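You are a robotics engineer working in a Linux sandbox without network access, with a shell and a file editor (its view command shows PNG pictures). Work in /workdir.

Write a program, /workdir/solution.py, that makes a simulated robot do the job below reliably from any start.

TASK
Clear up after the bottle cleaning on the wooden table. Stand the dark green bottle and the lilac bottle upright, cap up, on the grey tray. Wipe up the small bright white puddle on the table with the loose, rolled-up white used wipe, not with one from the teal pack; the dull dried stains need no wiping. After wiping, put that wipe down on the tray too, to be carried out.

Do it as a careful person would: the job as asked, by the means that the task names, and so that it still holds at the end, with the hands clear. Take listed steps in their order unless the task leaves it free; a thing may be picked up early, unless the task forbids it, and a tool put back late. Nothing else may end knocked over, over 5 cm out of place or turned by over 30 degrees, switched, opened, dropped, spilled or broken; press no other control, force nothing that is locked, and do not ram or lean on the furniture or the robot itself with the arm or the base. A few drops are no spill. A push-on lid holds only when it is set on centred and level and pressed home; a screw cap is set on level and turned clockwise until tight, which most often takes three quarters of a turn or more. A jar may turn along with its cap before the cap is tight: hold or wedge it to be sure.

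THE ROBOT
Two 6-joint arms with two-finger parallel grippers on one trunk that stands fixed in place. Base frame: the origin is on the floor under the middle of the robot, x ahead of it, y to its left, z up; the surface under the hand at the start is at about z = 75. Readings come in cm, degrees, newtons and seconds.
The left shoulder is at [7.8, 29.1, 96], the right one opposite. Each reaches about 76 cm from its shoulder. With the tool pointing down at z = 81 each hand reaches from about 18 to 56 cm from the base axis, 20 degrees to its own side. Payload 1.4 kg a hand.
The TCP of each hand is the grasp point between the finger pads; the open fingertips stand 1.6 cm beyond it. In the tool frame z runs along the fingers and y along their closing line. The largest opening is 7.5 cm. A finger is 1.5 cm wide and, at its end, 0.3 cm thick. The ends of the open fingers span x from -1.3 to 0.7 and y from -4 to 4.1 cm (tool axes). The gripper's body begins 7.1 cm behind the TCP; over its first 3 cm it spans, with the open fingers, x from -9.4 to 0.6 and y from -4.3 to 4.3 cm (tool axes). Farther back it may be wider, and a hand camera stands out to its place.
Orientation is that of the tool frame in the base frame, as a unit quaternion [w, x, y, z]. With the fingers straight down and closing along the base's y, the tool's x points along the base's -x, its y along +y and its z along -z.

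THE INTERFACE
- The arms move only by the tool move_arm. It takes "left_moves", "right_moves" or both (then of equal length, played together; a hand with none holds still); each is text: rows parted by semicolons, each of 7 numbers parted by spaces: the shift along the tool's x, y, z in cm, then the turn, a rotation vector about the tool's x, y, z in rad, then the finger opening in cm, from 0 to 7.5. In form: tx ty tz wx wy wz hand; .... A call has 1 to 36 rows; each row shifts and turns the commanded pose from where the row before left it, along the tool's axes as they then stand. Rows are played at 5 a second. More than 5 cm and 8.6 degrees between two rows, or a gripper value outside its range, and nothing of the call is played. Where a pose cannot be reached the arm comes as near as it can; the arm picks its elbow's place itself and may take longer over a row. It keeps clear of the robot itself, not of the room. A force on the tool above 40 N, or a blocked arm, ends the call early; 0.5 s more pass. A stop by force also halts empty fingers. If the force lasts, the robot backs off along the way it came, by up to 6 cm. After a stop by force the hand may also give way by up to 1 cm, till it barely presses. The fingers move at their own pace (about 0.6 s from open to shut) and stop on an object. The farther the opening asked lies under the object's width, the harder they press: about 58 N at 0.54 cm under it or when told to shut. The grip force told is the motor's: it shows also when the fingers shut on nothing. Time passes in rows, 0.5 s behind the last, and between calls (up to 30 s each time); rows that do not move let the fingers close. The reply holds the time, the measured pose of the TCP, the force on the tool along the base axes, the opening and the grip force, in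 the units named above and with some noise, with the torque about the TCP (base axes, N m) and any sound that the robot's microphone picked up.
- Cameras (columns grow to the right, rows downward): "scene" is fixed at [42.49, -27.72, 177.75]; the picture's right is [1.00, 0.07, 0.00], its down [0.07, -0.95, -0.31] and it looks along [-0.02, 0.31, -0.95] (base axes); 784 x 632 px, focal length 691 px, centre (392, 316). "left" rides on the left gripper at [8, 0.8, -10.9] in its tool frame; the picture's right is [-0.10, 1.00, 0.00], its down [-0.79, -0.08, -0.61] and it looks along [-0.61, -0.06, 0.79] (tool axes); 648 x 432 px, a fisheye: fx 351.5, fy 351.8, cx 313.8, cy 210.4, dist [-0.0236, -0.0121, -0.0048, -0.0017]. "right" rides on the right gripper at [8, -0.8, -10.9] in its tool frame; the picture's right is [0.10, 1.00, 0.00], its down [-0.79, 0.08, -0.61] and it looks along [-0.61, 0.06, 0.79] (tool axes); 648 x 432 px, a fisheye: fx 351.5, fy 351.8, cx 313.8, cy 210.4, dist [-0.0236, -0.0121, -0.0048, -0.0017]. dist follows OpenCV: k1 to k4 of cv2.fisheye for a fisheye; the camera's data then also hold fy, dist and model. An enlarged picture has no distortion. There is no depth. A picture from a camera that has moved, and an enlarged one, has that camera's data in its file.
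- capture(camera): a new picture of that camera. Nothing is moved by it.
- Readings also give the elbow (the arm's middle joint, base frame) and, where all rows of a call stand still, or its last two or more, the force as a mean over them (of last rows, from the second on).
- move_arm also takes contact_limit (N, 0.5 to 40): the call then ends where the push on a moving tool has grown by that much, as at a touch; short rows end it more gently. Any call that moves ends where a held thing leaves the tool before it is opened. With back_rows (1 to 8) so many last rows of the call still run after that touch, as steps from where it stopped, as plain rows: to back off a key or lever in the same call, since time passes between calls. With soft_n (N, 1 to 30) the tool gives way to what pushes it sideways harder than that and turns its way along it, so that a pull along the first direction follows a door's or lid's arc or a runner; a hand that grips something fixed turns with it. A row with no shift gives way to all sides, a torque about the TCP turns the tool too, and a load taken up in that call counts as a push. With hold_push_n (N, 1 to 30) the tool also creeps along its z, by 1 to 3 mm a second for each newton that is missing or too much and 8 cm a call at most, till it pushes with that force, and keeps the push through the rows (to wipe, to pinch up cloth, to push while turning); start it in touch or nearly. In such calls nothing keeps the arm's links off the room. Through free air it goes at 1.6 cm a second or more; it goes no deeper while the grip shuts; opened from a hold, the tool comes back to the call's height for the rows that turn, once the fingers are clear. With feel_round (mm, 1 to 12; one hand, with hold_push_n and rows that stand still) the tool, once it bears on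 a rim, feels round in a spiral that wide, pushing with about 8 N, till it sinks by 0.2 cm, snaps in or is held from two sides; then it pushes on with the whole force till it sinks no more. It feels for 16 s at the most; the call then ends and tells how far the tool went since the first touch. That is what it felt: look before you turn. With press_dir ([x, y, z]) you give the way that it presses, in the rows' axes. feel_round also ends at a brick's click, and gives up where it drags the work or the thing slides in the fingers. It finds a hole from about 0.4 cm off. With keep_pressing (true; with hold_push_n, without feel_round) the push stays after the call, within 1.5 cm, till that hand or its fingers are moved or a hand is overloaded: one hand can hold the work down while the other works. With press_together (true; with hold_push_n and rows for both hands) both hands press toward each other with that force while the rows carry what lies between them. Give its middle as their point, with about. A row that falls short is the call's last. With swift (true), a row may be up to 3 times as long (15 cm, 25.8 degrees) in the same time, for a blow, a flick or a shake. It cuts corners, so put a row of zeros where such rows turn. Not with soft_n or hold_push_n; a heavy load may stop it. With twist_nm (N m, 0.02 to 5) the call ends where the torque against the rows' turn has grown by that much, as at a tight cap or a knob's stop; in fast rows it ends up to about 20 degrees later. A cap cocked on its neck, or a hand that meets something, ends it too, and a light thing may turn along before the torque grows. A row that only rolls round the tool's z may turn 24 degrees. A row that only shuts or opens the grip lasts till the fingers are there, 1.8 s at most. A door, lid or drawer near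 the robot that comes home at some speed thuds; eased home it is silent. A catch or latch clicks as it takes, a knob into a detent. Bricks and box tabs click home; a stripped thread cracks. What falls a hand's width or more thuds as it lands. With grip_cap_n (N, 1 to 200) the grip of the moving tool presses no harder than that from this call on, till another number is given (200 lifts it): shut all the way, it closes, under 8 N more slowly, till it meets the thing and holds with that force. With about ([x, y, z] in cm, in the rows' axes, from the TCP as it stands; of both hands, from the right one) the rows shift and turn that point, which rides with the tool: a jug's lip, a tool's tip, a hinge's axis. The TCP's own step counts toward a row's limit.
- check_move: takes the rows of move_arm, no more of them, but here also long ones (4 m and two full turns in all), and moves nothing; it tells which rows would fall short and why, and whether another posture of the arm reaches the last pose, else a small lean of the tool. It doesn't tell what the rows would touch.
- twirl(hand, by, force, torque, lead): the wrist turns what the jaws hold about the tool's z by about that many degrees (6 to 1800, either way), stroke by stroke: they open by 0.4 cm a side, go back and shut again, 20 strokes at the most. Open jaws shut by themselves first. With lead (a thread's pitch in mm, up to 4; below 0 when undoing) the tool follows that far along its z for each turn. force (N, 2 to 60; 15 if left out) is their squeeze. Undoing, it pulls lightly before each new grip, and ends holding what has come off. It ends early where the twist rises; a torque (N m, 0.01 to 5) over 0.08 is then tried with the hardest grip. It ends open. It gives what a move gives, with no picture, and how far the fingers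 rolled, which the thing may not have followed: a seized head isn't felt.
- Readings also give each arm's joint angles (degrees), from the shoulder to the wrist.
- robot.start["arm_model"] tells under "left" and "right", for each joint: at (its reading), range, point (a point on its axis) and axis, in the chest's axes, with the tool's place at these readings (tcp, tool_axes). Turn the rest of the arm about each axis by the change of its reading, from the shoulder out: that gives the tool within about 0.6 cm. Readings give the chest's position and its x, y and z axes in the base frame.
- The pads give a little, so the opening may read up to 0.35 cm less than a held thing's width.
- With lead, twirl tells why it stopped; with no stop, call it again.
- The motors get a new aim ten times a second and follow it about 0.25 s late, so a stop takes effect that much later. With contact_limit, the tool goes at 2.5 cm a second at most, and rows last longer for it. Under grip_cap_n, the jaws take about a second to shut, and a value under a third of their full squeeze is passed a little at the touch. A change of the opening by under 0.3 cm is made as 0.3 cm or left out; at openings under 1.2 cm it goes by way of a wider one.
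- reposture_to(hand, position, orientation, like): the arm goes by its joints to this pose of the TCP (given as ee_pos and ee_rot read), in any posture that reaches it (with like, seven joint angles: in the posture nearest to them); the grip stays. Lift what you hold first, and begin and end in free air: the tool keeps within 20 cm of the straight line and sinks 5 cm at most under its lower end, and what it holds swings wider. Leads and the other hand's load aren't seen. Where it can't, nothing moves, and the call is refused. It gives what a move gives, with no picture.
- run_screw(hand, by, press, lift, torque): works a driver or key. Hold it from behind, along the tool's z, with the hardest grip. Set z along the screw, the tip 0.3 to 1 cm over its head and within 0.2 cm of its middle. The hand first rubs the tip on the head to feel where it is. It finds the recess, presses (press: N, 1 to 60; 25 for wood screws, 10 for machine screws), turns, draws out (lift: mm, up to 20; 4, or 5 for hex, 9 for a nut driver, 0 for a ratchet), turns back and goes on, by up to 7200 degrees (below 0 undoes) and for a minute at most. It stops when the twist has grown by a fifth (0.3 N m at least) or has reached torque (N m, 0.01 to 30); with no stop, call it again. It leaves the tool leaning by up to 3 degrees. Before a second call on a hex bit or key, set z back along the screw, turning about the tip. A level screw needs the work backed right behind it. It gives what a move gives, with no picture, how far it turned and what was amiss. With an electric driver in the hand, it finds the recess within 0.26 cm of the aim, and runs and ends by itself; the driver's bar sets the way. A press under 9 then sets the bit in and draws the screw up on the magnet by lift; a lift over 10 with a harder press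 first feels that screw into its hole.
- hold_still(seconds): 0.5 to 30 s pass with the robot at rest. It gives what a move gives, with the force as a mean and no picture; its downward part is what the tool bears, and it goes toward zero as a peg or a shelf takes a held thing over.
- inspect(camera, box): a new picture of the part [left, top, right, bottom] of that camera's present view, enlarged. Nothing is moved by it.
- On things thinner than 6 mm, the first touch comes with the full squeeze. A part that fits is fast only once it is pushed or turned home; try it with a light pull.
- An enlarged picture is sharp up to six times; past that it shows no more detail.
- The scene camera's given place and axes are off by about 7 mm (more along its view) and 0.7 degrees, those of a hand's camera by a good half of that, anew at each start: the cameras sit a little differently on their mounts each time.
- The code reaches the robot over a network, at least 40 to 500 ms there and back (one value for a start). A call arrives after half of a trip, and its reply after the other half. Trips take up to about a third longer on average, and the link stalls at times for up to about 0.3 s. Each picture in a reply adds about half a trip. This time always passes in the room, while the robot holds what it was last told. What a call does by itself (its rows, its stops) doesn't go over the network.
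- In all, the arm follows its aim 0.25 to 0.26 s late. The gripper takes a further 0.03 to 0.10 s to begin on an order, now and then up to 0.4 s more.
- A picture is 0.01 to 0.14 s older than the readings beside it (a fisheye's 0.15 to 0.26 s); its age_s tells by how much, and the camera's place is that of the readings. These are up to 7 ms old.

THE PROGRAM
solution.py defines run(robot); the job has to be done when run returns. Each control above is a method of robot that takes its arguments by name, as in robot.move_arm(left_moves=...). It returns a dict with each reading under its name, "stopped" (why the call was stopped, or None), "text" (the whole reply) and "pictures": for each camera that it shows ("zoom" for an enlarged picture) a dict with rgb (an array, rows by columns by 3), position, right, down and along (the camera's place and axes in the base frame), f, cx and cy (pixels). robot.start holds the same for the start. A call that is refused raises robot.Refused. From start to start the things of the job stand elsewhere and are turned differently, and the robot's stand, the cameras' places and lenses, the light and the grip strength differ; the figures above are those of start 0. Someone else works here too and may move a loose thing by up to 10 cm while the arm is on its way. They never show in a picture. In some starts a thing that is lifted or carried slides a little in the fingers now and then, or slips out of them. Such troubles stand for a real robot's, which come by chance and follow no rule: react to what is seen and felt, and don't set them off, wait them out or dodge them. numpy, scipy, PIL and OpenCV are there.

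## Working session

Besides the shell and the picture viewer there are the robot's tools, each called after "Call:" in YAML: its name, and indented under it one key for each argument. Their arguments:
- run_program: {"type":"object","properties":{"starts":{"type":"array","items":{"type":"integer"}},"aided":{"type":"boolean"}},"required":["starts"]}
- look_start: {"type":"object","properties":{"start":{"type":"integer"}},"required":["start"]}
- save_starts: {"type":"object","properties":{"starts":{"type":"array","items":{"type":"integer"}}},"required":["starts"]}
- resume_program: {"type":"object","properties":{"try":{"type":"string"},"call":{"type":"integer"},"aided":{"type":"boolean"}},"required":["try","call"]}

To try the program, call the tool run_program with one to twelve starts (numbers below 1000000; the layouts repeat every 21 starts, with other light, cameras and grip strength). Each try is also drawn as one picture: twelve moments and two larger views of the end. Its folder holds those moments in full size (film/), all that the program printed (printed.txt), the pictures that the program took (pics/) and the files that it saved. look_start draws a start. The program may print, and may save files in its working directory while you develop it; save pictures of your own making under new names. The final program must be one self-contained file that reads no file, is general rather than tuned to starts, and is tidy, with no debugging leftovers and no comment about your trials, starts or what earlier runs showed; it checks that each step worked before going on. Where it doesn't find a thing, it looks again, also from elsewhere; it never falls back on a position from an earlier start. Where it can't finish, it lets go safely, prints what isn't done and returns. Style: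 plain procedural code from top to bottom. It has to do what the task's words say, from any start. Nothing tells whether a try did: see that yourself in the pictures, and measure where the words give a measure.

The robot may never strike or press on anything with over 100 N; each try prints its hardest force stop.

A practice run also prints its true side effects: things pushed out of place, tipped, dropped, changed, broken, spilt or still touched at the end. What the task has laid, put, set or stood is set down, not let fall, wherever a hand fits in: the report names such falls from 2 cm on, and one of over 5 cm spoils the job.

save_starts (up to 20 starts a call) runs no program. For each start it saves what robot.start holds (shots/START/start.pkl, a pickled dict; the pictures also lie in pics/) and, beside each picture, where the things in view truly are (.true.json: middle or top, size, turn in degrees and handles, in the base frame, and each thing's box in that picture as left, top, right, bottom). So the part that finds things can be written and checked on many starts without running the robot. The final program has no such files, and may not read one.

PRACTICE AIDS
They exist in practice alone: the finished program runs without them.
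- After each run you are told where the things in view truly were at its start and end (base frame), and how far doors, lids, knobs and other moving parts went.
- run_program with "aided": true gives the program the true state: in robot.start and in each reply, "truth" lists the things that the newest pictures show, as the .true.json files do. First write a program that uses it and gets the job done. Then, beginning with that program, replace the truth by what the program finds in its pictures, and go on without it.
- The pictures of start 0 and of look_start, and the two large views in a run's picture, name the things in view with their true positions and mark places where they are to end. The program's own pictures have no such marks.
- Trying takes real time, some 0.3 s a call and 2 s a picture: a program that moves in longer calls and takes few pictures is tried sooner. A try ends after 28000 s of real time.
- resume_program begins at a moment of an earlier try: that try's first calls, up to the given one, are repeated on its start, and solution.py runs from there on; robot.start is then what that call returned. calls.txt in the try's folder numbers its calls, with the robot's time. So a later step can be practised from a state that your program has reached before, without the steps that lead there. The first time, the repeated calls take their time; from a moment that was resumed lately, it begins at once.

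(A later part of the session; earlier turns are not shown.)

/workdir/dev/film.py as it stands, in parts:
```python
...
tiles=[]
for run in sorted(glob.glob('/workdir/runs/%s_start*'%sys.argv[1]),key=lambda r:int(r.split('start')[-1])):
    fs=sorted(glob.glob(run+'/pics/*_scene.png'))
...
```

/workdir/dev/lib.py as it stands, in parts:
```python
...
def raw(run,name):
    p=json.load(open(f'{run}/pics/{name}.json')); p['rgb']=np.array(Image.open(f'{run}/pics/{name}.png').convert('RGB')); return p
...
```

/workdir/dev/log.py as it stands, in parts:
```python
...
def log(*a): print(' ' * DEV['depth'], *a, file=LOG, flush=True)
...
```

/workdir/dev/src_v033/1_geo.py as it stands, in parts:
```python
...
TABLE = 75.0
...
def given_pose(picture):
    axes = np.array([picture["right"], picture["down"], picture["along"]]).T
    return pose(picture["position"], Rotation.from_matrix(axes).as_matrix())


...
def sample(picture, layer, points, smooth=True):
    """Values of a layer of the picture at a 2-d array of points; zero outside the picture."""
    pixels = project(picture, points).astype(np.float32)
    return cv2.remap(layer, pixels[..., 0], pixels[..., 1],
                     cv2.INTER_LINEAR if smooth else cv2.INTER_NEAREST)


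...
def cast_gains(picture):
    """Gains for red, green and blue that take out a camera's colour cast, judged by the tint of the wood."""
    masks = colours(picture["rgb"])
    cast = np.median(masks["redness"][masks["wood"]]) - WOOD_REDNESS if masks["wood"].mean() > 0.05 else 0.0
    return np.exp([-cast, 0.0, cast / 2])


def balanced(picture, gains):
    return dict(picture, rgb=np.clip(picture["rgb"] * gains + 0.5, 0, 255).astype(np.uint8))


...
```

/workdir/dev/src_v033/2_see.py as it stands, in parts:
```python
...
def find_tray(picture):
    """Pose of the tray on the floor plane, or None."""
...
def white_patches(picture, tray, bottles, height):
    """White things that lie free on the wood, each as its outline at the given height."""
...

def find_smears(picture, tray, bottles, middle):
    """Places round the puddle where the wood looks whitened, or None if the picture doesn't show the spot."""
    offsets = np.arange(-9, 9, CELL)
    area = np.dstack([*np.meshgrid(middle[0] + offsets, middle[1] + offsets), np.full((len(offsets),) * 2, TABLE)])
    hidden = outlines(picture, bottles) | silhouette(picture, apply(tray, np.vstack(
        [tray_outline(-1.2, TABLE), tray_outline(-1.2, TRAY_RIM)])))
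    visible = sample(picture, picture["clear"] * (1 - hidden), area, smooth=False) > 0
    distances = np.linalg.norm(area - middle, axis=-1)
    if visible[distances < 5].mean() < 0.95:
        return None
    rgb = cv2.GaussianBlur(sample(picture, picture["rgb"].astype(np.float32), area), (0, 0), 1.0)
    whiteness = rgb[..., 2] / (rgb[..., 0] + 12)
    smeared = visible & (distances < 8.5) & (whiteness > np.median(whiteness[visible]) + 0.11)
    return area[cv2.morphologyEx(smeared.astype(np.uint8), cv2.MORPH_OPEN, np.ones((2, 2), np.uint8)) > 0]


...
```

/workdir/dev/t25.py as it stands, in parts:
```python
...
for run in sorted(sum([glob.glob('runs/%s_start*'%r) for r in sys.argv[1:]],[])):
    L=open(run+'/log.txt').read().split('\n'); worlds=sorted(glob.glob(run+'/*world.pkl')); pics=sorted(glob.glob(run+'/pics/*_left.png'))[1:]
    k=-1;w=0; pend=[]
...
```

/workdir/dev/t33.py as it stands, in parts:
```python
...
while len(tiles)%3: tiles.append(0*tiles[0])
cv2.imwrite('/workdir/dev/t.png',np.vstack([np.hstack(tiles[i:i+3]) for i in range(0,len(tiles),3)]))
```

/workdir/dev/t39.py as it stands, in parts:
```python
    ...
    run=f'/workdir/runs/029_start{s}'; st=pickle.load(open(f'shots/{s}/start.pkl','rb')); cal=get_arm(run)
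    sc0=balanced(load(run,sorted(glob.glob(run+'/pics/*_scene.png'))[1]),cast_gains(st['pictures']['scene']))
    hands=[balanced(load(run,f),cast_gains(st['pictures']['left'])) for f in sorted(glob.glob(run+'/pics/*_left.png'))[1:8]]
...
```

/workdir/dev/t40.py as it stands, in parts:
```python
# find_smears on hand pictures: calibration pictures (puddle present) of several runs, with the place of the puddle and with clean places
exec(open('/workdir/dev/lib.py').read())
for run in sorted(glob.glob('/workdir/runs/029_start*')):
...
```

Call:
run_program:
  starts: [280,232,205,259,262,279,226,247,225,276,221,70]

```text
start 280: the program ran to its end; ended at 310 s after 201 calls; force stops 0; side effects: none; picture: runs/033_start280/film.png
truly, at the start (base frame, cm): dark green bottle middle [57.3, 14.1, 77.0], turned 166.0 degrees; tray top [44.6, -16.0, 75.4], turned -8.0 degrees; lilac bottle middle [42.4, 31.9, 82.3], turned -7.0 degrees; used wet wipe middle [32.0, 20.2, 75.9], its own corners [[27.1, 21.9, 76.6], [28.8, 20.8, 76.5], [29.5, 22.0, 75.1], [27.2, 23.1, 75.4]], 11% lying open; lilac bottle's flip lid middle [42.4, 31.9, 89.9], turned to -0.0 degrees (shut 0.0, open 150.0); bottle tray middle [44.6, -16.0, 76.1], turned -8.0 degrees; dark green bottle's flip lid middle [59.4, 22.1, 77.0], turned to -0.0 degrees (shut 0.0, open 150.0); dark red bottle's flip lid middle [68.6, 37.5, 91.2], turned to -0.0 degrees (shut 0.0, open 150.0); dark red bottle middle [68.6, 37.5, 83.0], turned -14.0 degrees
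truly, at the end (base frame, cm): dark green bottle middle [44.6, -22.1, 83.4], turned 46.0 degrees; tray top [44.6, -16.0, 75.4], turned -8.0 degrees; lilac bottle middle [48.5, -8.1, 82.7], turned 21.0 degrees; used wet wipe middle [38.8, -12.3, 76.3], its own corners [[41.3, -7.9, 76.4], [40.2, -9.6, 76.3], [37.8, -8.1, 75.4], [40.7, -7.3, 75.4]], 17% lying open; dark green bottle's flip lid middle [44.7, -22.1, 91.6], turned to -0.0 degrees (shut 0.0, open 150.0); small trash bin middle [53.0, -50.0, 83.1], turned -60.0 degrees; bottle tray middle [44.6, -16.0, 76.1], turned -8.0 degrees; lilac bottle's flip lid middle [48.5, -8.1, 90.3], turned to -0.0 degrees (shut 0.0, open 150.0)
truly, parts that move: lilac bottle's flip lid turns from 0 (shut) to 150 (open) degrees: -0 at the start, -0 to -0 on the way, -0 at the end; dark green bottle's flip lid turns from 0 (shut) to 150 (open) degrees: -0 at the start, -0 to -0 on the way, -0 at the end; dark red bottle's flip lid turns from 0 (shut) to 150 (open) degrees: -0 at the start, -0 to -0 on the way, -0 at the end; white bottle's flip lid turns from 0 (shut) to 150 (open) degrees: -0 at the start, -0 to -0 on the way, -0 at the end
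The job is done.

start 232: the program ran to its end; ended at 404 s after 211 calls; force stops 0; side effects: none; picture: runs/033_start232/film.png
truly, at the start (base frame, cm): dark green bottle middle [57.3, 19.1, 77.0], turned 166.0 degrees; tray top [42.3, -8.3, 75.4], turned 177.0 degrees; lilac bottle middle [41.8, 27.7, 82.3], turned 165.0 degrees; used wet wipe middle [32.0, 25.2, 75.9], its own corners [[27.1, 26.9, 76.6], [28.8, 25.8, 76.5], [29.5, 27.0, 75.1], [27.2, 28.1, 75.4]], 11% lying open; lilac bottle's flip lid middle [41.8, 27.7, 89.9], turned to -0.0 degrees (shut 0.0, open 150.0); bottle tray middle [42.3, -8.3, 76.1], turned 177.0 degrees; dark green bottle's flip lid middle [59.4, 27.1, 77.0], turned to -0.0 degrees (shut 0.0, open 150.0); dark red bottle's flip lid middle [68.6, 42.5, 91.2], turned to -0.0 degrees (shut 0.0, open 150.0); dark red bottle middle [68.6, 42.5, 83.0], turned -14.0 degrees
truly, at the end (base frame, cm): dark green bottle middle [27.7, -16.2, 83.4], turned -15.0 degrees; tray top [42.3, -8.3, 75.4], turned 177.0 degrees; lilac bottle middle [45.7, -2.9, 82.7], turned 162.0 degrees; used wet wipe middle [35.4, -3.5, 76.2], its own corners [[38.3, 0.6, 76.7], [36.7, -0.6, 76.4], [35.3, 0.2, 75.4], [37.5, 1.3, 75.7]], 16% lying open; dark green bottle's flip lid middle [27.7, -16.2, 91.6], turned to -0.0 degrees (shut 0.0, open 150.0); small trash bin middle [53.0, -45.0, 83.1], turned -60.0 degrees
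truly, parts that move: lilac bottle's flip lid turns from 0 (shut) to 150 (open) degrees: -0 at the start, -0 to -0 on the way, -0 at the end; dark green bottle's flip lid turns from 0 (shut) to 150 (open) degrees: -0 at the start, -0 to -0 on the way, -0 at the end; dark red bottle's flip lid turns from 0 (shut) to 150 (open) degrees: -0 at the start, -0 to -0 on the way, -0 at the end; white bottle's flip lid turns from 0 (shut) to 150 (open) degrees: -0 at the start, -0 to -0 on the way, -0 at the end
The job is done.

start 205: the program ran to its end; ended at 314 s after 200 calls; force stops 0; side effects: none; picture: runs/033_start205/film.png
truly, at the start (base frame, cm): dark green bottle middle [44.7, 36.4, 77.0], turned -150.0 degrees; tray top [56.6, 0.0, 75.4], turned 45.0 degrees; lilac bottle middle [37.9, 29.5, 82.3], turned 132.0 degrees; used wet wipe middle [22.5, 22.7, 75.9], its own corners [[17.8, 20.5, 76.6], [19.8, 21.0, 76.5], [19.5, 22.3, 75.1], [17.1, 21.5, 75.4]], 11% lying open; dark red bottle's flip lid middle [36.2, 60.8, 91.2], turned to -0.0 degrees (shut 0.0, open 150.0); dark red bottle middle [36.1, 60.9, 83.0], turned 31.0 degrees; white bottle's flip lid middle [36.8, 76.1, 87.7], turned to -0.0 degrees (shut 0.0, open 150.0); white bottle middle [36.8, 76.1, 81.2], turned 39.0 degrees; lilac bottle's flip lid middle [37.9, 29.6, 89.9], turned to -0.0 degrees (shut 0.0, open 150.0); dark green bottle's flip lid middle [40.5, 43.5, 77.0], turned to -0.0 degrees (shut 0.0, open 150.0); bottle tray middle [56.6, 0.0, 76.1], turned 45.0 degrees
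truly, at the end (base frame, cm): dark green bottle middle [58.8, 13.2, 83.4], turned 43.0 degrees; tray top [56.6, 0.0, 75.4], turned 45.0 degrees; lilac bottle middle [57.1, -0.8, 82.7], turned 54.0 degrees; used wet wipe middle [47.5, 1.5, 76.1], its own corners [[50.3, 5.6, 76.5], [49.1, 4.3, 75.7], [46.2, 5.6, 76.2], [49.5, 6.0, 75.5]], 19% lying open; dark red bottle's flip lid middle [36.2, 60.8, 91.2], turned to -0.0 degrees (shut 0.0, open 150.0); dark red bottle middle [36.1, 60.9, 83.0], turned 31.0 degrees; white bottle's flip lid middle [36.8, 76.1, 87.7], turned to -0.0 degrees (shut 0.0, open 150.0); white bottle middle [36.8, 76.1, 81.2], turned 39.0 degrees
truly, parts that move: dark red bottle's flip lid turns from 0 (shut) to 150 (open) degrees: -0 at the start, -0 to -0 on the way, -0 at the end; white bottle's flip lid turns from 0 (shut) to 150 (open) degrees: -0 at the start, -0 to -0 on the way, -0 at the end; lilac bottle's flip lid turns from 0 (shut) to 150 (open) degrees: -0 at the start, -0 to -0 on the way, -0 at the end; dark green bottle's flip lid turns from 0 (shut) to 150 (open) degrees: -0 at the start, -0 to -0 on the way, -0 at the end
The job is done.

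start 259: the program ran to its end; ended at 366 s after 207 calls; force stops 0; side effects: none; picture: runs/033_start259/film.png
truly, at the start (base frame, cm): dark green bottle middle [57.3, 14.1, 77.0], turned 166.0 degrees; tray top [44.6, -16.0, 75.4], turned -8.0 degrees; lilac bottle middle [42.4, 31.9, 82.3], turned -7.0 degrees; used wet wipe middle [32.0, 20.2, 75.9], its own corners [[27.1, 21.9, 76.6], [28.8, 20.8, 76.5], [29.5, 22.0, 75.1], [27.2, 23.1, 75.4]], 11% lying open; lilac bottle's flip lid middle [42.4, 31.9, 89.9], turned to -0.0 degrees (shut 0.0, open 150.0); bottle tray middle [44.6, -16.0, 76.1], turned -8.0 degrees; dark green bottle's flip lid middle [59.4, 22.1, 77.0], turned to -0.0 degrees (shut 0.0, open 150.0)
truly, at the end (base frame, cm): dark green bottle middle [39.3, -22.0, 83.4], turned 29.0 degrees; tray top [44.6, -16.0, 75.4], turned -8.0 degrees; lilac bottle middle [48.7, -11.2, 82.7], turned -134.0 degrees; used wet wipe middle [35.3, -8.1, 76.4], its own corners [[40.3, -7.5, 76.6], [38.4, -7.4, 77.2], [38.1, -7.4, 75.4], [40.7, -6.9, 75.4]], 12% lying open; dark green bottle's flip lid middle [39.3, -22.0, 91.6], turned to -0.0 degrees (shut 0.0, open 150.0); small trash bin middle [53.0, -50.0, 83.1], turned -60.0 degrees; lilac bottle's flip lid middle [48.7, -11.1, 90.3], turned to -0.0 degrees (shut 0.0, open 150.0); bottle tray middle [44.6, -16.0, 76.1], turned -8.0 degrees
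truly, parts that move: lilac bottle's flip lid turns from 0 (shut) to 150 (open) degrees: -0 at the start, -0 to -0 on the way, -0 at the end; dark green bottle's flip lid turns from 0 (shut) to 150 (open) degrees: -0 at the start, -0 to -0 on the way, -0 at the end; dark red bottle's flip lid turns from 0 (shut) to 150 (open) degrees: -0 at the start, -0 to -0 on the way, -0 at the end; white bottle's flip lid turns from 0 (shut) to 150 (open) degrees: -0 at the start, -0 to -0 on the way, -0 at the end
The job is done.

start 262: the program ran to its end; ended at 307 s after 199 calls; force stops 0; side effects: none; picture: runs/033_start262/film.png
truly, at the start (base frame, cm): dark green bottle middle [57.3, 14.1, 77.0], turned 166.0 degrees; tray top [40.0, -20.0, 75.4], turned 0.0 degrees; lilac bottle middle [46.4, 33.6, 82.3], turned -160.0 degrees; used wet wipe middle [32.0, 20.2, 75.9], its own corners [[27.1, 21.9, 76.6], [28.8, 20.8, 76.5], [29.5, 22.0, 75.1], [27.2, 23.1, 75.4]], 11% lying open; lilac bottle's flip lid middle [46.4, 33.6, 89.9], turned to -0.0 degrees (shut 0.0, open 150.0); bottle tray middle [40.0, -20.0, 76.1], turned 0.0 degrees; dark green bottle's flip lid middle [59.4, 22.1, 77.0], turned to -0.0 degrees (shut 0.0, open 150.0); dark red bottle's flip lid middle [68.6, 37.5, 91.2], turned to -0.0 degrees (shut 0.0, open 150.0); dark red bottle middle [68.6, 37.5, 83.0], turned -14.0 degrees
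truly, at the end (base frame, cm): dark green bottle middle [51.8, -17.4, 83.4], turned 76.0 degrees; tray top [40.0, -19.9, 75.4], turned 0.0 degrees; lilac bottle middle [31.8, -25.5, 82.7], turned -165.0 degrees; used wet wipe middle [37.0, -16.1, 76.5], its own corners [[32.0, -17.3, 76.6], [34.0, -17.4, 77.2], [35.5, -19.5, 76.0], [32.0, -17.8, 75.4]], 13% lying open; lilac bottle's flip lid middle [31.8, -25.5, 90.3], turned to -0.0 degrees (shut 0.0, open 150.0); small trash bin middle [53.0, -50.0, 83.1], turned -60.0 degrees; bottle tray middle [40.0, -19.9, 76.1], turned 0.0 degrees; dark green bottle's flip lid middle [51.8, -17.4, 91.6], turned to -0.0 degrees (shut 0.0, open 150.0)
truly, parts that move: lilac bottle's flip lid turns from 0 (shut) to 150 (open) degrees: -0 at the start, -0 to -0 on the way, -0 at the end; dark green bottle's flip lid turns from 0 (shut) to 150 (open) degrees: -0 at the start, -0 to -0 on the way, -0 at the end; dark red bottle's flip lid turns from 0 (shut) to 150 (open) degrees: -0 at the start, -0 to -0 on the way, -0 at the end; white bottle's flip lid turns from 0 (shut) to 150 (open) degrees: -0 at the start, -0 to -0 on the way, -0 at the end; beige bottle's flip lid turns from 0 (shut) to 150 (open) degrees: -0 at the start, -0 to -0 on the way, -0 at the end
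The job is done.

start 279: the program ran to its end; ended at 317 s after 201 calls; force stops 0; side effects: none; picture: runs/033_start279/film.png
truly, at the start (base frame, cm): dark green bottle middle [57.3, 14.1, 77.0], turned 166.0 degrees; tray top [40.0, -20.0, 75.4], turned 0.0 degrees; lilac bottle middle [39.2, 34.5, 82.3], turned -55.0 degrees; used wet wipe middle [32.0, 20.2, 75.9], its own corners [[27.1, 21.9, 76.6], [28.8, 20.8, 76.5], [29.5, 22.0, 75.1], [27.2, 23.1, 75.4]], 11% lying open; lilac bottle's flip lid middle [39.2, 34.5, 89.9], turned to -0.0 degrees (shut 0.0, open 150.0); bottle tray middle [40.0, -20.0, 76.1], turned 0.0 degrees; dark green bottle's flip lid middle [59.4, 22.1, 77.0], turned to -0.0 degrees (shut 0.0, open 150.0); dark red bottle's flip lid middle [68.6, 37.5, 91.2], turned to -0.0 degrees (shut 0.0, open 150.0); dark red bottle middle [68.6, 37.5, 83.0], turned -14.0 degrees
truly, at the end (base frame, cm): dark green bottle middle [26.6, -29.3, 83.4], turned -11.0 degrees; tray top [40.0, -20.0, 75.4], turned 0.0 degrees; lilac bottle middle [43.0, -14.2, 82.7], turned -147.0 degrees; used wet wipe middle [33.3, -13.3, 76.4], its own corners [[38.0, -11.4, 76.3], [36.0, -11.6, 76.6], [33.5, -8.9, 75.4], [37.2, -10.5, 75.4]], 16% lying open; dark green bottle's flip lid middle [26.6, -29.3, 91.6], turned to -0.0 degrees (shut 0.0, open 150.0); lilac bottle's flip lid middle [43.0, -14.2, 90.3], turned to -0.0 degrees (shut 0.0, open 150.0); small trash bin middle [53.0, -50.0, 83.1], turned -60.0 degrees; bottle tray middle [40.0, -20.0, 76.1], turned 0.0 degrees
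truly, parts that move: lilac bottle's flip lid turns from 0 (shut) to 150 (open) degrees: -0 at the start, -0 to -0 on the way, -0 at the end; dark green bottle's flip lid turns from 0 (shut) to 150 (open) degrees: -0 at the start, -0 to -0 on the way, -0 at the end; dark red bottle's flip lid turns from 0 (shut) to 150 (open) degrees: -0 at the start, -0 to -0 on the way, -0 at the end; white bottle's flip lid turns from 0 (shut) to 150 (open) degrees: -0 at the start, -0 to -0 on the way, -0 at the end
The job is done.

start 226: the program ran to its end; ended at 314 s after 205 calls; force stops 0; side effects: none; picture: runs/033_start226/film.png
truly, at the start (base frame, cm): dark green bottle middle [44.7, 36.4, 77.0], turned -150.0 degrees; tray top [56.6, 0.0, 75.4], turned 45.0 degrees; lilac bottle middle [37.9, 29.5, 82.3], turned 132.0 degrees; used wet wipe middle [22.5, 22.7, 75.9], its own corners [[17.8, 20.5, 76.6], [19.8, 21.0, 76.5], [19.5, 22.3, 75.1], [17.1, 21.5, 75.4]], 11% lying open; lilac bottle's flip lid middle [37.9, 29.6, 89.9], turned to -0.0 degrees (shut 0.0, open 150.0); dark green bottle's flip lid middle [40.5, 43.5, 77.0], turned to -0.0 degrees (shut 0.0, open 150.0); dark red bottle's flip lid middle [36.2, 60.8, 91.2], turned to -0.0 degrees (shut 0.0, open 150.0); dark red bottle middle [36.1, 60.9, 83.0], turned 31.0 degrees; bottle tray middle [56.6, 0.0, 76.1], turned 45.0 degrees
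truly, at the end (base frame, cm): dark green bottle middle [65.0, 7.7, 83.4], turned 100.0 degrees; tray top [56.6, 0.0, 75.4], turned 45.0 degrees; lilac bottle middle [52.6, -11.6, 82.7], turned 45.0 degrees; used wet wipe middle [56.2, 10.4, 76.1], its own corners [[59.2, 14.8, 76.7], [58.1, 13.4, 75.8], [54.5, 14.0, 76.1], [55.3, 16.4, 75.4]], 22% lying open; dark red bottle's flip lid middle [36.2, 60.8, 91.2], turned to -0.0 degrees (shut 0.0, open 150.0); dark red bottle middle [36.1, 60.9, 83.0], turned 31.0 degrees; white bottle's flip lid middle [36.8, 76.1, 87.7], turned to -0.0 degrees (shut 0.0, open 150.0); white bottle middle [36.8, 76.1, 81.2], turned 39.0 degrees; lilac bottle's flip lid middle [52.6, -11.6, 90.3], turned to -0.0 degrees (shut 0.0, open 150.0)
truly, parts that move: lilac bottle's flip lid turns from 0 (shut) to 150 (open) degrees: -0 at the start, -0 to -0 on the way, -0 at the end; dark green bottle's flip lid turns from 0 (shut) to 150 (open) degrees: -0 at the start, -0 to -0 on the way, -0 at the end; dark red bottle's flip lid turns from 0 (shut) to 150 (open) degrees: -0 at the start, -0 to -0 on the way, -0 at the end; white bottle's flip lid turns from 0 (shut) to 150 (open) degrees: -0 at the start, -0 to -0 on the way, -0 at the end
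The job is done.

start 247: the program ran to its end; ended at 362 s after 200 calls; force stops 0; side effects: none; picture: runs/033_start247/film.png
truly, at the start (base frame, cm): dark green bottle middle [44.7, 36.4, 77.0], turned -149.0 degrees; tray top [56.6, 0.0, 75.4], turned 45.0 degrees; lilac bottle middle [37.9, 29.6, 82.3], turned 132.0 degrees; used wet wipe middle [22.5, 22.7, 75.9], its own corners [[17.8, 20.5, 76.6], [19.8, 21.0, 76.5], [19.4, 22.3, 75.1], [17.1, 21.5, 75.4]], 11% lying open; lilac bottle's flip lid middle [37.9, 29.6, 89.9], turned to -0.0 degrees (shut 0.0, open 150.0); dark green bottle's flip lid middle [40.5, 43.5, 77.0], turned to -0.0 degrees (shut 0.0, open 150.0); dark red bottle's flip lid middle [36.1, 60.9, 91.2], turned to -0.0 degrees (shut 0.0, open 150.0); dark red bottle middle [36.1, 60.9, 83.0], turned 31.0 degrees; bottle tray middle [56.6, 0.0, 76.1], turned 45.0 degrees
truly, at the end (base frame, cm): dark green bottle middle [69.3, 3.4, 83.4], turned 82.0 degrees; tray top [56.6, 0.0, 75.4], turned 45.0 degrees; lilac bottle middle [54.0, -13.0, 82.7], turned 50.0 degrees; used wet wipe middle [49.6, 0.3, 76.1], its own corners [[53.7, 3.3, 76.6], [52.0, 2.4, 75.9], [48.4, 4.8, 75.4], [52.0, 4.4, 75.8]], 20% lying open; dark red bottle's flip lid middle [36.1, 60.9, 91.2], turned to -0.0 degrees (shut 0.0, open 150.0); dark red bottle middle [36.1, 60.9, 83.0], turned 31.0 degrees; white bottle's flip lid middle [36.8, 76.1, 87.7], turned to -0.0 degrees (shut 0.0, open 150.0); white bottle middle [36.8, 76.1, 81.2], turned 39.0 degrees; lilac bottle's flip lid middle [54.0, -13.0, 90.3], turned to -0.0 degrees (shut 0.0, open 150.0)
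truly, parts that move: lilac bottle's flip lid turns from 0 (shut) to 150 (open) degrees: -0 at the start, -0 to -0 on the way, -0 at the end; dark green bottle's flip lid turns from 0 (shut) to 150 (open) degrees: -0 at the start, -0 to -0 on the way, -0 at the end; dark red bottle's flip lid turns from 0 (shut) to 150 (open) degrees: -0 at the start, -0 to -0 on the way, -0 at the end; white bottle's flip lid turns from 0 (shut) to 150 (open) degrees: -0 at the start, -0 to -0 on the way, -0 at the end
The job is done.

start 225: the program ran to its end; ended at 358 s after 206 calls; force stops 0; side effects: none; picture: runs/033_start225/film.png
truly, at the start (base frame, cm): dark green bottle middle [57.3, 19.1, 77.0], turned 166.0 degrees; tray top [40.2, -12.5, 75.4], turned 4.0 degrees; lilac bottle middle [50.3, 42.8, 82.3], turned -146.0 degrees; used wet wipe middle [32.0, 25.2, 75.9], its own corners [[27.1, 26.9, 76.6], [28.8, 25.8, 76.5], [29.5, 27.0, 75.1], [27.2, 28.1, 75.4]], 11% lying open; bottle tray middle [40.2, -12.5, 76.1], turned 4.0 degrees; lilac bottle's flip lid middle [50.3, 42.8, 89.9], turned to -0.0 degrees (shut 0.0, open 150.0); dark green bottle's flip lid middle [59.4, 27.1, 77.0], turned to -0.0 degrees (shut 0.0, open 150.0); dark red bottle's flip lid middle [68.6, 42.5, 91.2], turned to -0.0 degrees (shut 0.0, open 150.0); dark red bottle middle [68.6, 42.5, 83.0], turned -14.0 degrees
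truly, at the end (base frame, cm): dark green bottle middle [30.3, -22.0, 83.4], turned 0.0 degrees; tray top [40.2, -12.5, 75.4], turned 4.0 degrees; lilac bottle middle [48.8, -6.5, 82.7], turned -139.0 degrees; used wet wipe middle [33.5, -8.0, 76.5], its own corners [[28.6, -6.7, 76.3], [30.3, -7.3, 77.2], [30.5, -8.4, 75.4], [28.1, -8.2, 75.5]], 11% lying open; dark green bottle's flip lid middle [30.3, -22.1, 91.6], turned to -0.0 degrees (shut 0.0, open 150.0); small trash bin middle [53.0, -45.0, 83.1], turned -60.0 degrees; bottle tray middle [40.2, -12.5, 76.1], turned 4.0 degrees; lilac bottle's flip lid middle [48.8, -6.5, 90.3], turned to -0.0 degrees (shut 0.0, open 150.0)
truly, parts that move: lilac bottle's flip lid turns from 0 (shut) to 150 (open) degrees: -0 at the start, -0 to -0 on the way, -0 at the end; dark green bottle's flip lid turns from 0 (shut) to 150 (open) degrees: -0 at the start, -0 to -0 on the way, -0 at the end; dark red bottle's flip lid turns from 0 (shut) to 150 (open) degrees: -0 at the start, -0 to -0 on the way, -0 at the end; white bottle's flip lid turns from 0 (shut) to 150 (open) degrees: -0 at the start, -0 to -0 on the way, -0 at the end
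The job is done.

start 276: the program ran to its end; ended at 352 s after 216 calls; force stops 0; side effects: none; picture: runs/033_start276/film.png
truly, at the start (base frame, cm): dark green bottle middle [57.3, 24.1, 77.0], turned 166.0 degrees; tray top [41.9, -7.1, 75.4], turned 166.0 degrees; lilac bottle middle [47.8, 39.8, 82.3], turned -69.0 degrees; used wet wipe middle [32.0, 30.2, 75.9], its own corners [[27.1, 31.9, 76.6], [28.8, 30.8, 76.5], [29.5, 32.0, 75.1], [27.2, 33.1, 75.4]], 11% lying open; lilac bottle's flip lid middle [47.8, 39.8, 89.9], turned to -0.0 degrees (shut 0.0, open 150.0); bottle tray middle [41.9, -7.1, 76.1], turned 166.0 degrees; dark green bottle's flip lid middle [59.4, 32.1, 77.0], turned to -0.0 degrees (shut 0.0, open 150.0); dark red bottle's flip lid middle [68.6, 47.5, 91.2], turned to -0.0 degrees (shut 0.0, open 150.0); dark red bottle middle [68.6, 47.5, 83.0], turned -14.0 degrees
truly, at the end (base frame, cm): dark green bottle middle [54.7, -4.8, 83.4], turned 75.0 degrees; tray top [41.9, -7.1, 75.4], turned 166.0 degrees; lilac bottle middle [35.3, -11.9, 82.7], turned -165.0 degrees; used wet wipe middle [37.4, 0.8, 76.5], its own corners [[32.7, 2.6, 77.0], [34.4, 1.5, 77.0], [34.1, 0.6, 75.5], [32.6, 3.2, 75.4]], 13% lying open; lilac bottle's flip lid middle [35.3, -11.9, 90.3], turned to -0.0 degrees (shut 0.0, open 150.0); small trash bin middle [53.0, -40.0, 83.1], turned -60.0 degrees
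truly, parts that move: lilac bottle's flip lid turns from 0 (shut) to 150 (open) degrees: -0 at the start, -0 to -0 on the way, -0 at the end; dark green bottle's flip lid turns from 0 (shut) to 150 (open) degrees: -0 at the start, -0 to -0 on the way, -0 at the end; dark red bottle's flip lid turns from 0 (shut) to 150 (open) degrees: -0 at the start, -0 to -0 on the way, -0 at the end; white bottle's flip lid turns from 0 (shut) to 150 (open) degrees: -0 at the start, -0 to -0 on the way, -0 at the end; beige bottle's flip lid turns from 0 (shut) to 150 (open) degrees: -0 at the start, -0 to -0 on the way, -0 at the end
The job is done.

start 221: the program ran to its end; ended at 283 s after 195 calls; force stops 0; side effects: none; picture: runs/033_start221/film.png
truly, at the start (base frame, cm): dark green bottle middle [57.3, 9.1, 77.0], turned 166.0 degrees; tray top [46.3, -21.5, 75.4], turned 6.0 degrees; lilac bottle middle [43.0, 30.7, 82.3], turned -33.0 degrees; used wet wipe middle [32.0, 15.2, 75.9], its own corners [[27.1, 16.9, 76.6], [28.8, 15.8, 76.5], [29.5, 17.0, 75.1], [27.2, 18.1, 75.4]], 11% lying open; lilac bottle's flip lid middle [43.0, 30.7, 89.9], turned to -0.0 degrees (shut 0.0, open 150.0); dark green bottle's flip lid middle [59.4, 17.1, 77.0], turned to -0.0 degrees (shut 0.0, open 150.0); dark red bottle's flip lid middle [68.6, 32.5, 91.2], turned to -0.0 degrees (shut 0.0, open 150.0); bottle tray middle [46.3, -21.5, 76.1], turned 6.0 degrees; dark red bottle middle [68.6, 32.5, 83.0], turned -14.0 degrees
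truly, at the end (base frame, cm): dark green bottle middle [41.4, -28.3, 83.4], turned 46.0 degrees; tray top [46.3, -21.5, 75.4], turned 6.0 degrees; lilac bottle middle [49.2, -16.3, 82.7], turned -134.0 degrees; used wet wipe middle [38.1, -14.7, 76.2], its own corners [[42.8, -13.1, 76.6], [40.8, -13.0, 76.1], [38.4, -10.6, 75.4], [41.4, -11.7, 75.8]], 17% lying open; dark green bottle's flip lid middle [41.4, -28.4, 91.6], turned to -0.0 degrees (shut 0.0, open 150.0); lilac bottle's flip lid middle [49.2, -16.3, 90.3], turned to -0.0 degrees (shut 0.0, open 150.0); small trash bin middle [53.0, -55.0, 83.1], turned -60.0 degrees; bottle tray middle [46.3, -21.5, 76.1], turned 6.0 degrees
truly, parts that move: lilac bottle's flip lid turns from 0 (shut) to 150 (open) degrees: -0 at the start, -0 to -0 on the way, -0 at the end; dark green bottle's flip lid turns from 0 (shut) to 150 (open) degrees: -0 at the start, -0 to -0 on the way, -0 at the end; dark red bottle's flip lid turns from 0 (shut) to 150 (open) degrees: -0 at the start, -0 to -0 on the way, -0 at the end; white bottle's flip lid turns from 0 (shut) to 150 (open) degrees: -0 at the start, -0 to -0 on the way, -0 at the end
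The job is done.

start 70: the program ran to its end; ended at 278 s after 186 calls; force stops 0; side effects: none; picture: runs/033_start70/film.png
truly, at the start (base frame, cm): dark green bottle middle [57.3, 14.1, 77.0], turned 166.0 degrees; tray top [44.6, -16.0, 75.4], turned -8.0 degrees; lilac bottle middle [42.4, 31.9, 82.3], turned -7.0 degrees; used wet wipe middle [32.0, 20.2, 75.9], its own corners [[27.1, 21.9, 76.6], [28.8, 20.8, 76.5], [29.5, 22.0, 75.1], [27.2, 23.1, 75.4]], 11% lying open; lilac bottle's flip lid middle [42.4, 31.9, 89.9], turned to -0.0 degrees (shut 0.0, open 150.0); bottle tray middle [44.6, -16.0, 76.1], turned -8.0 degrees; dark green bottle's flip lid middle [59.4, 22.1, 77.0], turned to -0.0 degrees (shut 0.0, open 150.0); dark red bottle's flip lid middle [68.6, 37.5, 91.2], turned to -0.0 degrees (shut 0.0, open 150.0); dark red bottle middle [68.6, 37.5, 83.0], turned -14.0 degrees
truly, at the end (base frame, cm): dark green bottle middle [41.5, -21.5, 83.4], turned 43.0 degrees; tray top [44.6, -16.0, 75.4], turned -8.0 degrees; lilac bottle middle [48.0, -10.9, 82.7], turned -138.0 degrees; used wet wipe middle [35.9, -8.3, 76.3], its own corners [[40.9, -7.2, 76.5], [38.8, -7.1, 76.7], [38.3, -5.9, 75.4], [41.3, -6.9, 75.4]], 14% lying open; dark green bottle's flip lid middle [41.5, -21.5, 91.6], turned to -0.0 degrees (shut 0.0, open 150.0); small trash bin middle [53.0, -50.0, 83.1], turned -60.0 degrees; lilac bottle's flip lid middle [48.0, -10.9, 90.3], turned to -0.0 degrees (shut 0.0, open 150.0); bottle tray middle [44.6, -16.0, 76.1], turned -8.0 degrees
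truly, parts that move: lilac bottle's flip lid turns from 0 (shut) to 150 (open) degrees: -0 at the start, -0 to -0 on the way, -0 at the end; dark green bottle's flip lid turns from 0 (shut) to 150 (open) degrees: -0 at the start, -0 to -0 on the way, -0 at the end; dark red bottle's flip lid turns from 0 (shut) to 150 (open) degrees: -0 at the start, -0 to -0 on the way, -0 at the end; white bottle's flip lid turns from 0 (shut) to 150 (open) degrees: -0 at the start, -0 to -0 on the way, -0 at the end
The job is done.
```

```bash
cd /workdir && cat > dev/sum.py <<'EOF'
# summary of a batch: troubles + before/after crop round the puddle from the first and last parked scene picture
exec(open('/workdir/dev/lib.py').read())
tiles=[]
for run in sorted(glob.glob('/workdir/runs/%s_start*'%sys.argv[1]),key=lambda r:int(r.split('start')[-1])):
    fs=sorted(glob.glob(run+'/pics/*_scene.png'))
    first,last=[dict(p,pose=given_pose(p),clear=np.ones(p['rgb'].shape[:2],np.uint8)) for p in (raw(run,os.path.basename(f)[:-4]) for f in (fs[1],fs[-1]))]
    g=cast_gains(first); tray=find_tray(balanced(first,g))
    Ps=[p for p in white_patches(balanced(first,g),tray,{},TABLE) if 3.3<p['width']<4.3 and 4.2<p['length']<5.4]
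    m=min(Ps,key=lambda p:p['middle'][0])['middle'] if Ps else np.array([35,12,75.])
    o=np.arange(-12,12,0.1); area=np.dstack([*np.meshgrid(m[0]+o,m[1]-o),np.full((len(o),)*2,TABLE)])
    t=np.vstack([sample(p,p['rgb'],area)[...,::-1] for p in (first,last)][(0 if len(sys.argv)>2 else 1):]).copy(); cv2.putText(t,run.split('start')[-1],(3,16),0,0.5,(255,255,0),1)
    tiles.append(t)
    if os.path.exists(run+'/log.txt'):
        L=open(run+'/log.txt').read().split('\n')
        print(run.split('/')[-1],[l.strip()[3:60] for l in L if '!!' in l],'stops',sum('stopped' in l for l in L),'smears',[l.split()[2] for l in L if 'find_smears' in l],'touches',sum('HELD' in l for l in L)-4)
while len(tiles)%6: tiles.append(0*tiles[0])
cv2.imwrite('/workdir/dev/t.png',np.vstack([np.hstack(tiles[i:i+6]) for i in range(0,len(tiles),6)]))
EOF
python dev/sum.py 033 both
```

```text
033_start70 [] stops 0 smears ['[]'] touches 2
033_start205 [] stops 0 smears ['[]'] touches 3
033_start221 [] stops 0 smears ['[]'] touches 2
033_start225 [] stops 0 smears ['n=286', '[]'] touches 2
033_start226 [] stops 0 smears ['n=35', '[]'] touches 2
033_start232 [] stops 0 smears ['None', 'n=106', 'None', '[]'] touches 2
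033_start247 [] stops 0 smears ['[]'] touches 2
033_start259 [] stops 0 smears ['n=4', '[]'] touches 2
033_start262 [] stops 0 smears ['[]'] touches 2
033_start276 [] stops 0 smears ['[]'] touches 3
033_start279 [] stops 0 smears ['n=6', '[]'] touches 2
033_start280 [] stops 0 smears ['None', '[]'] touches 2
```

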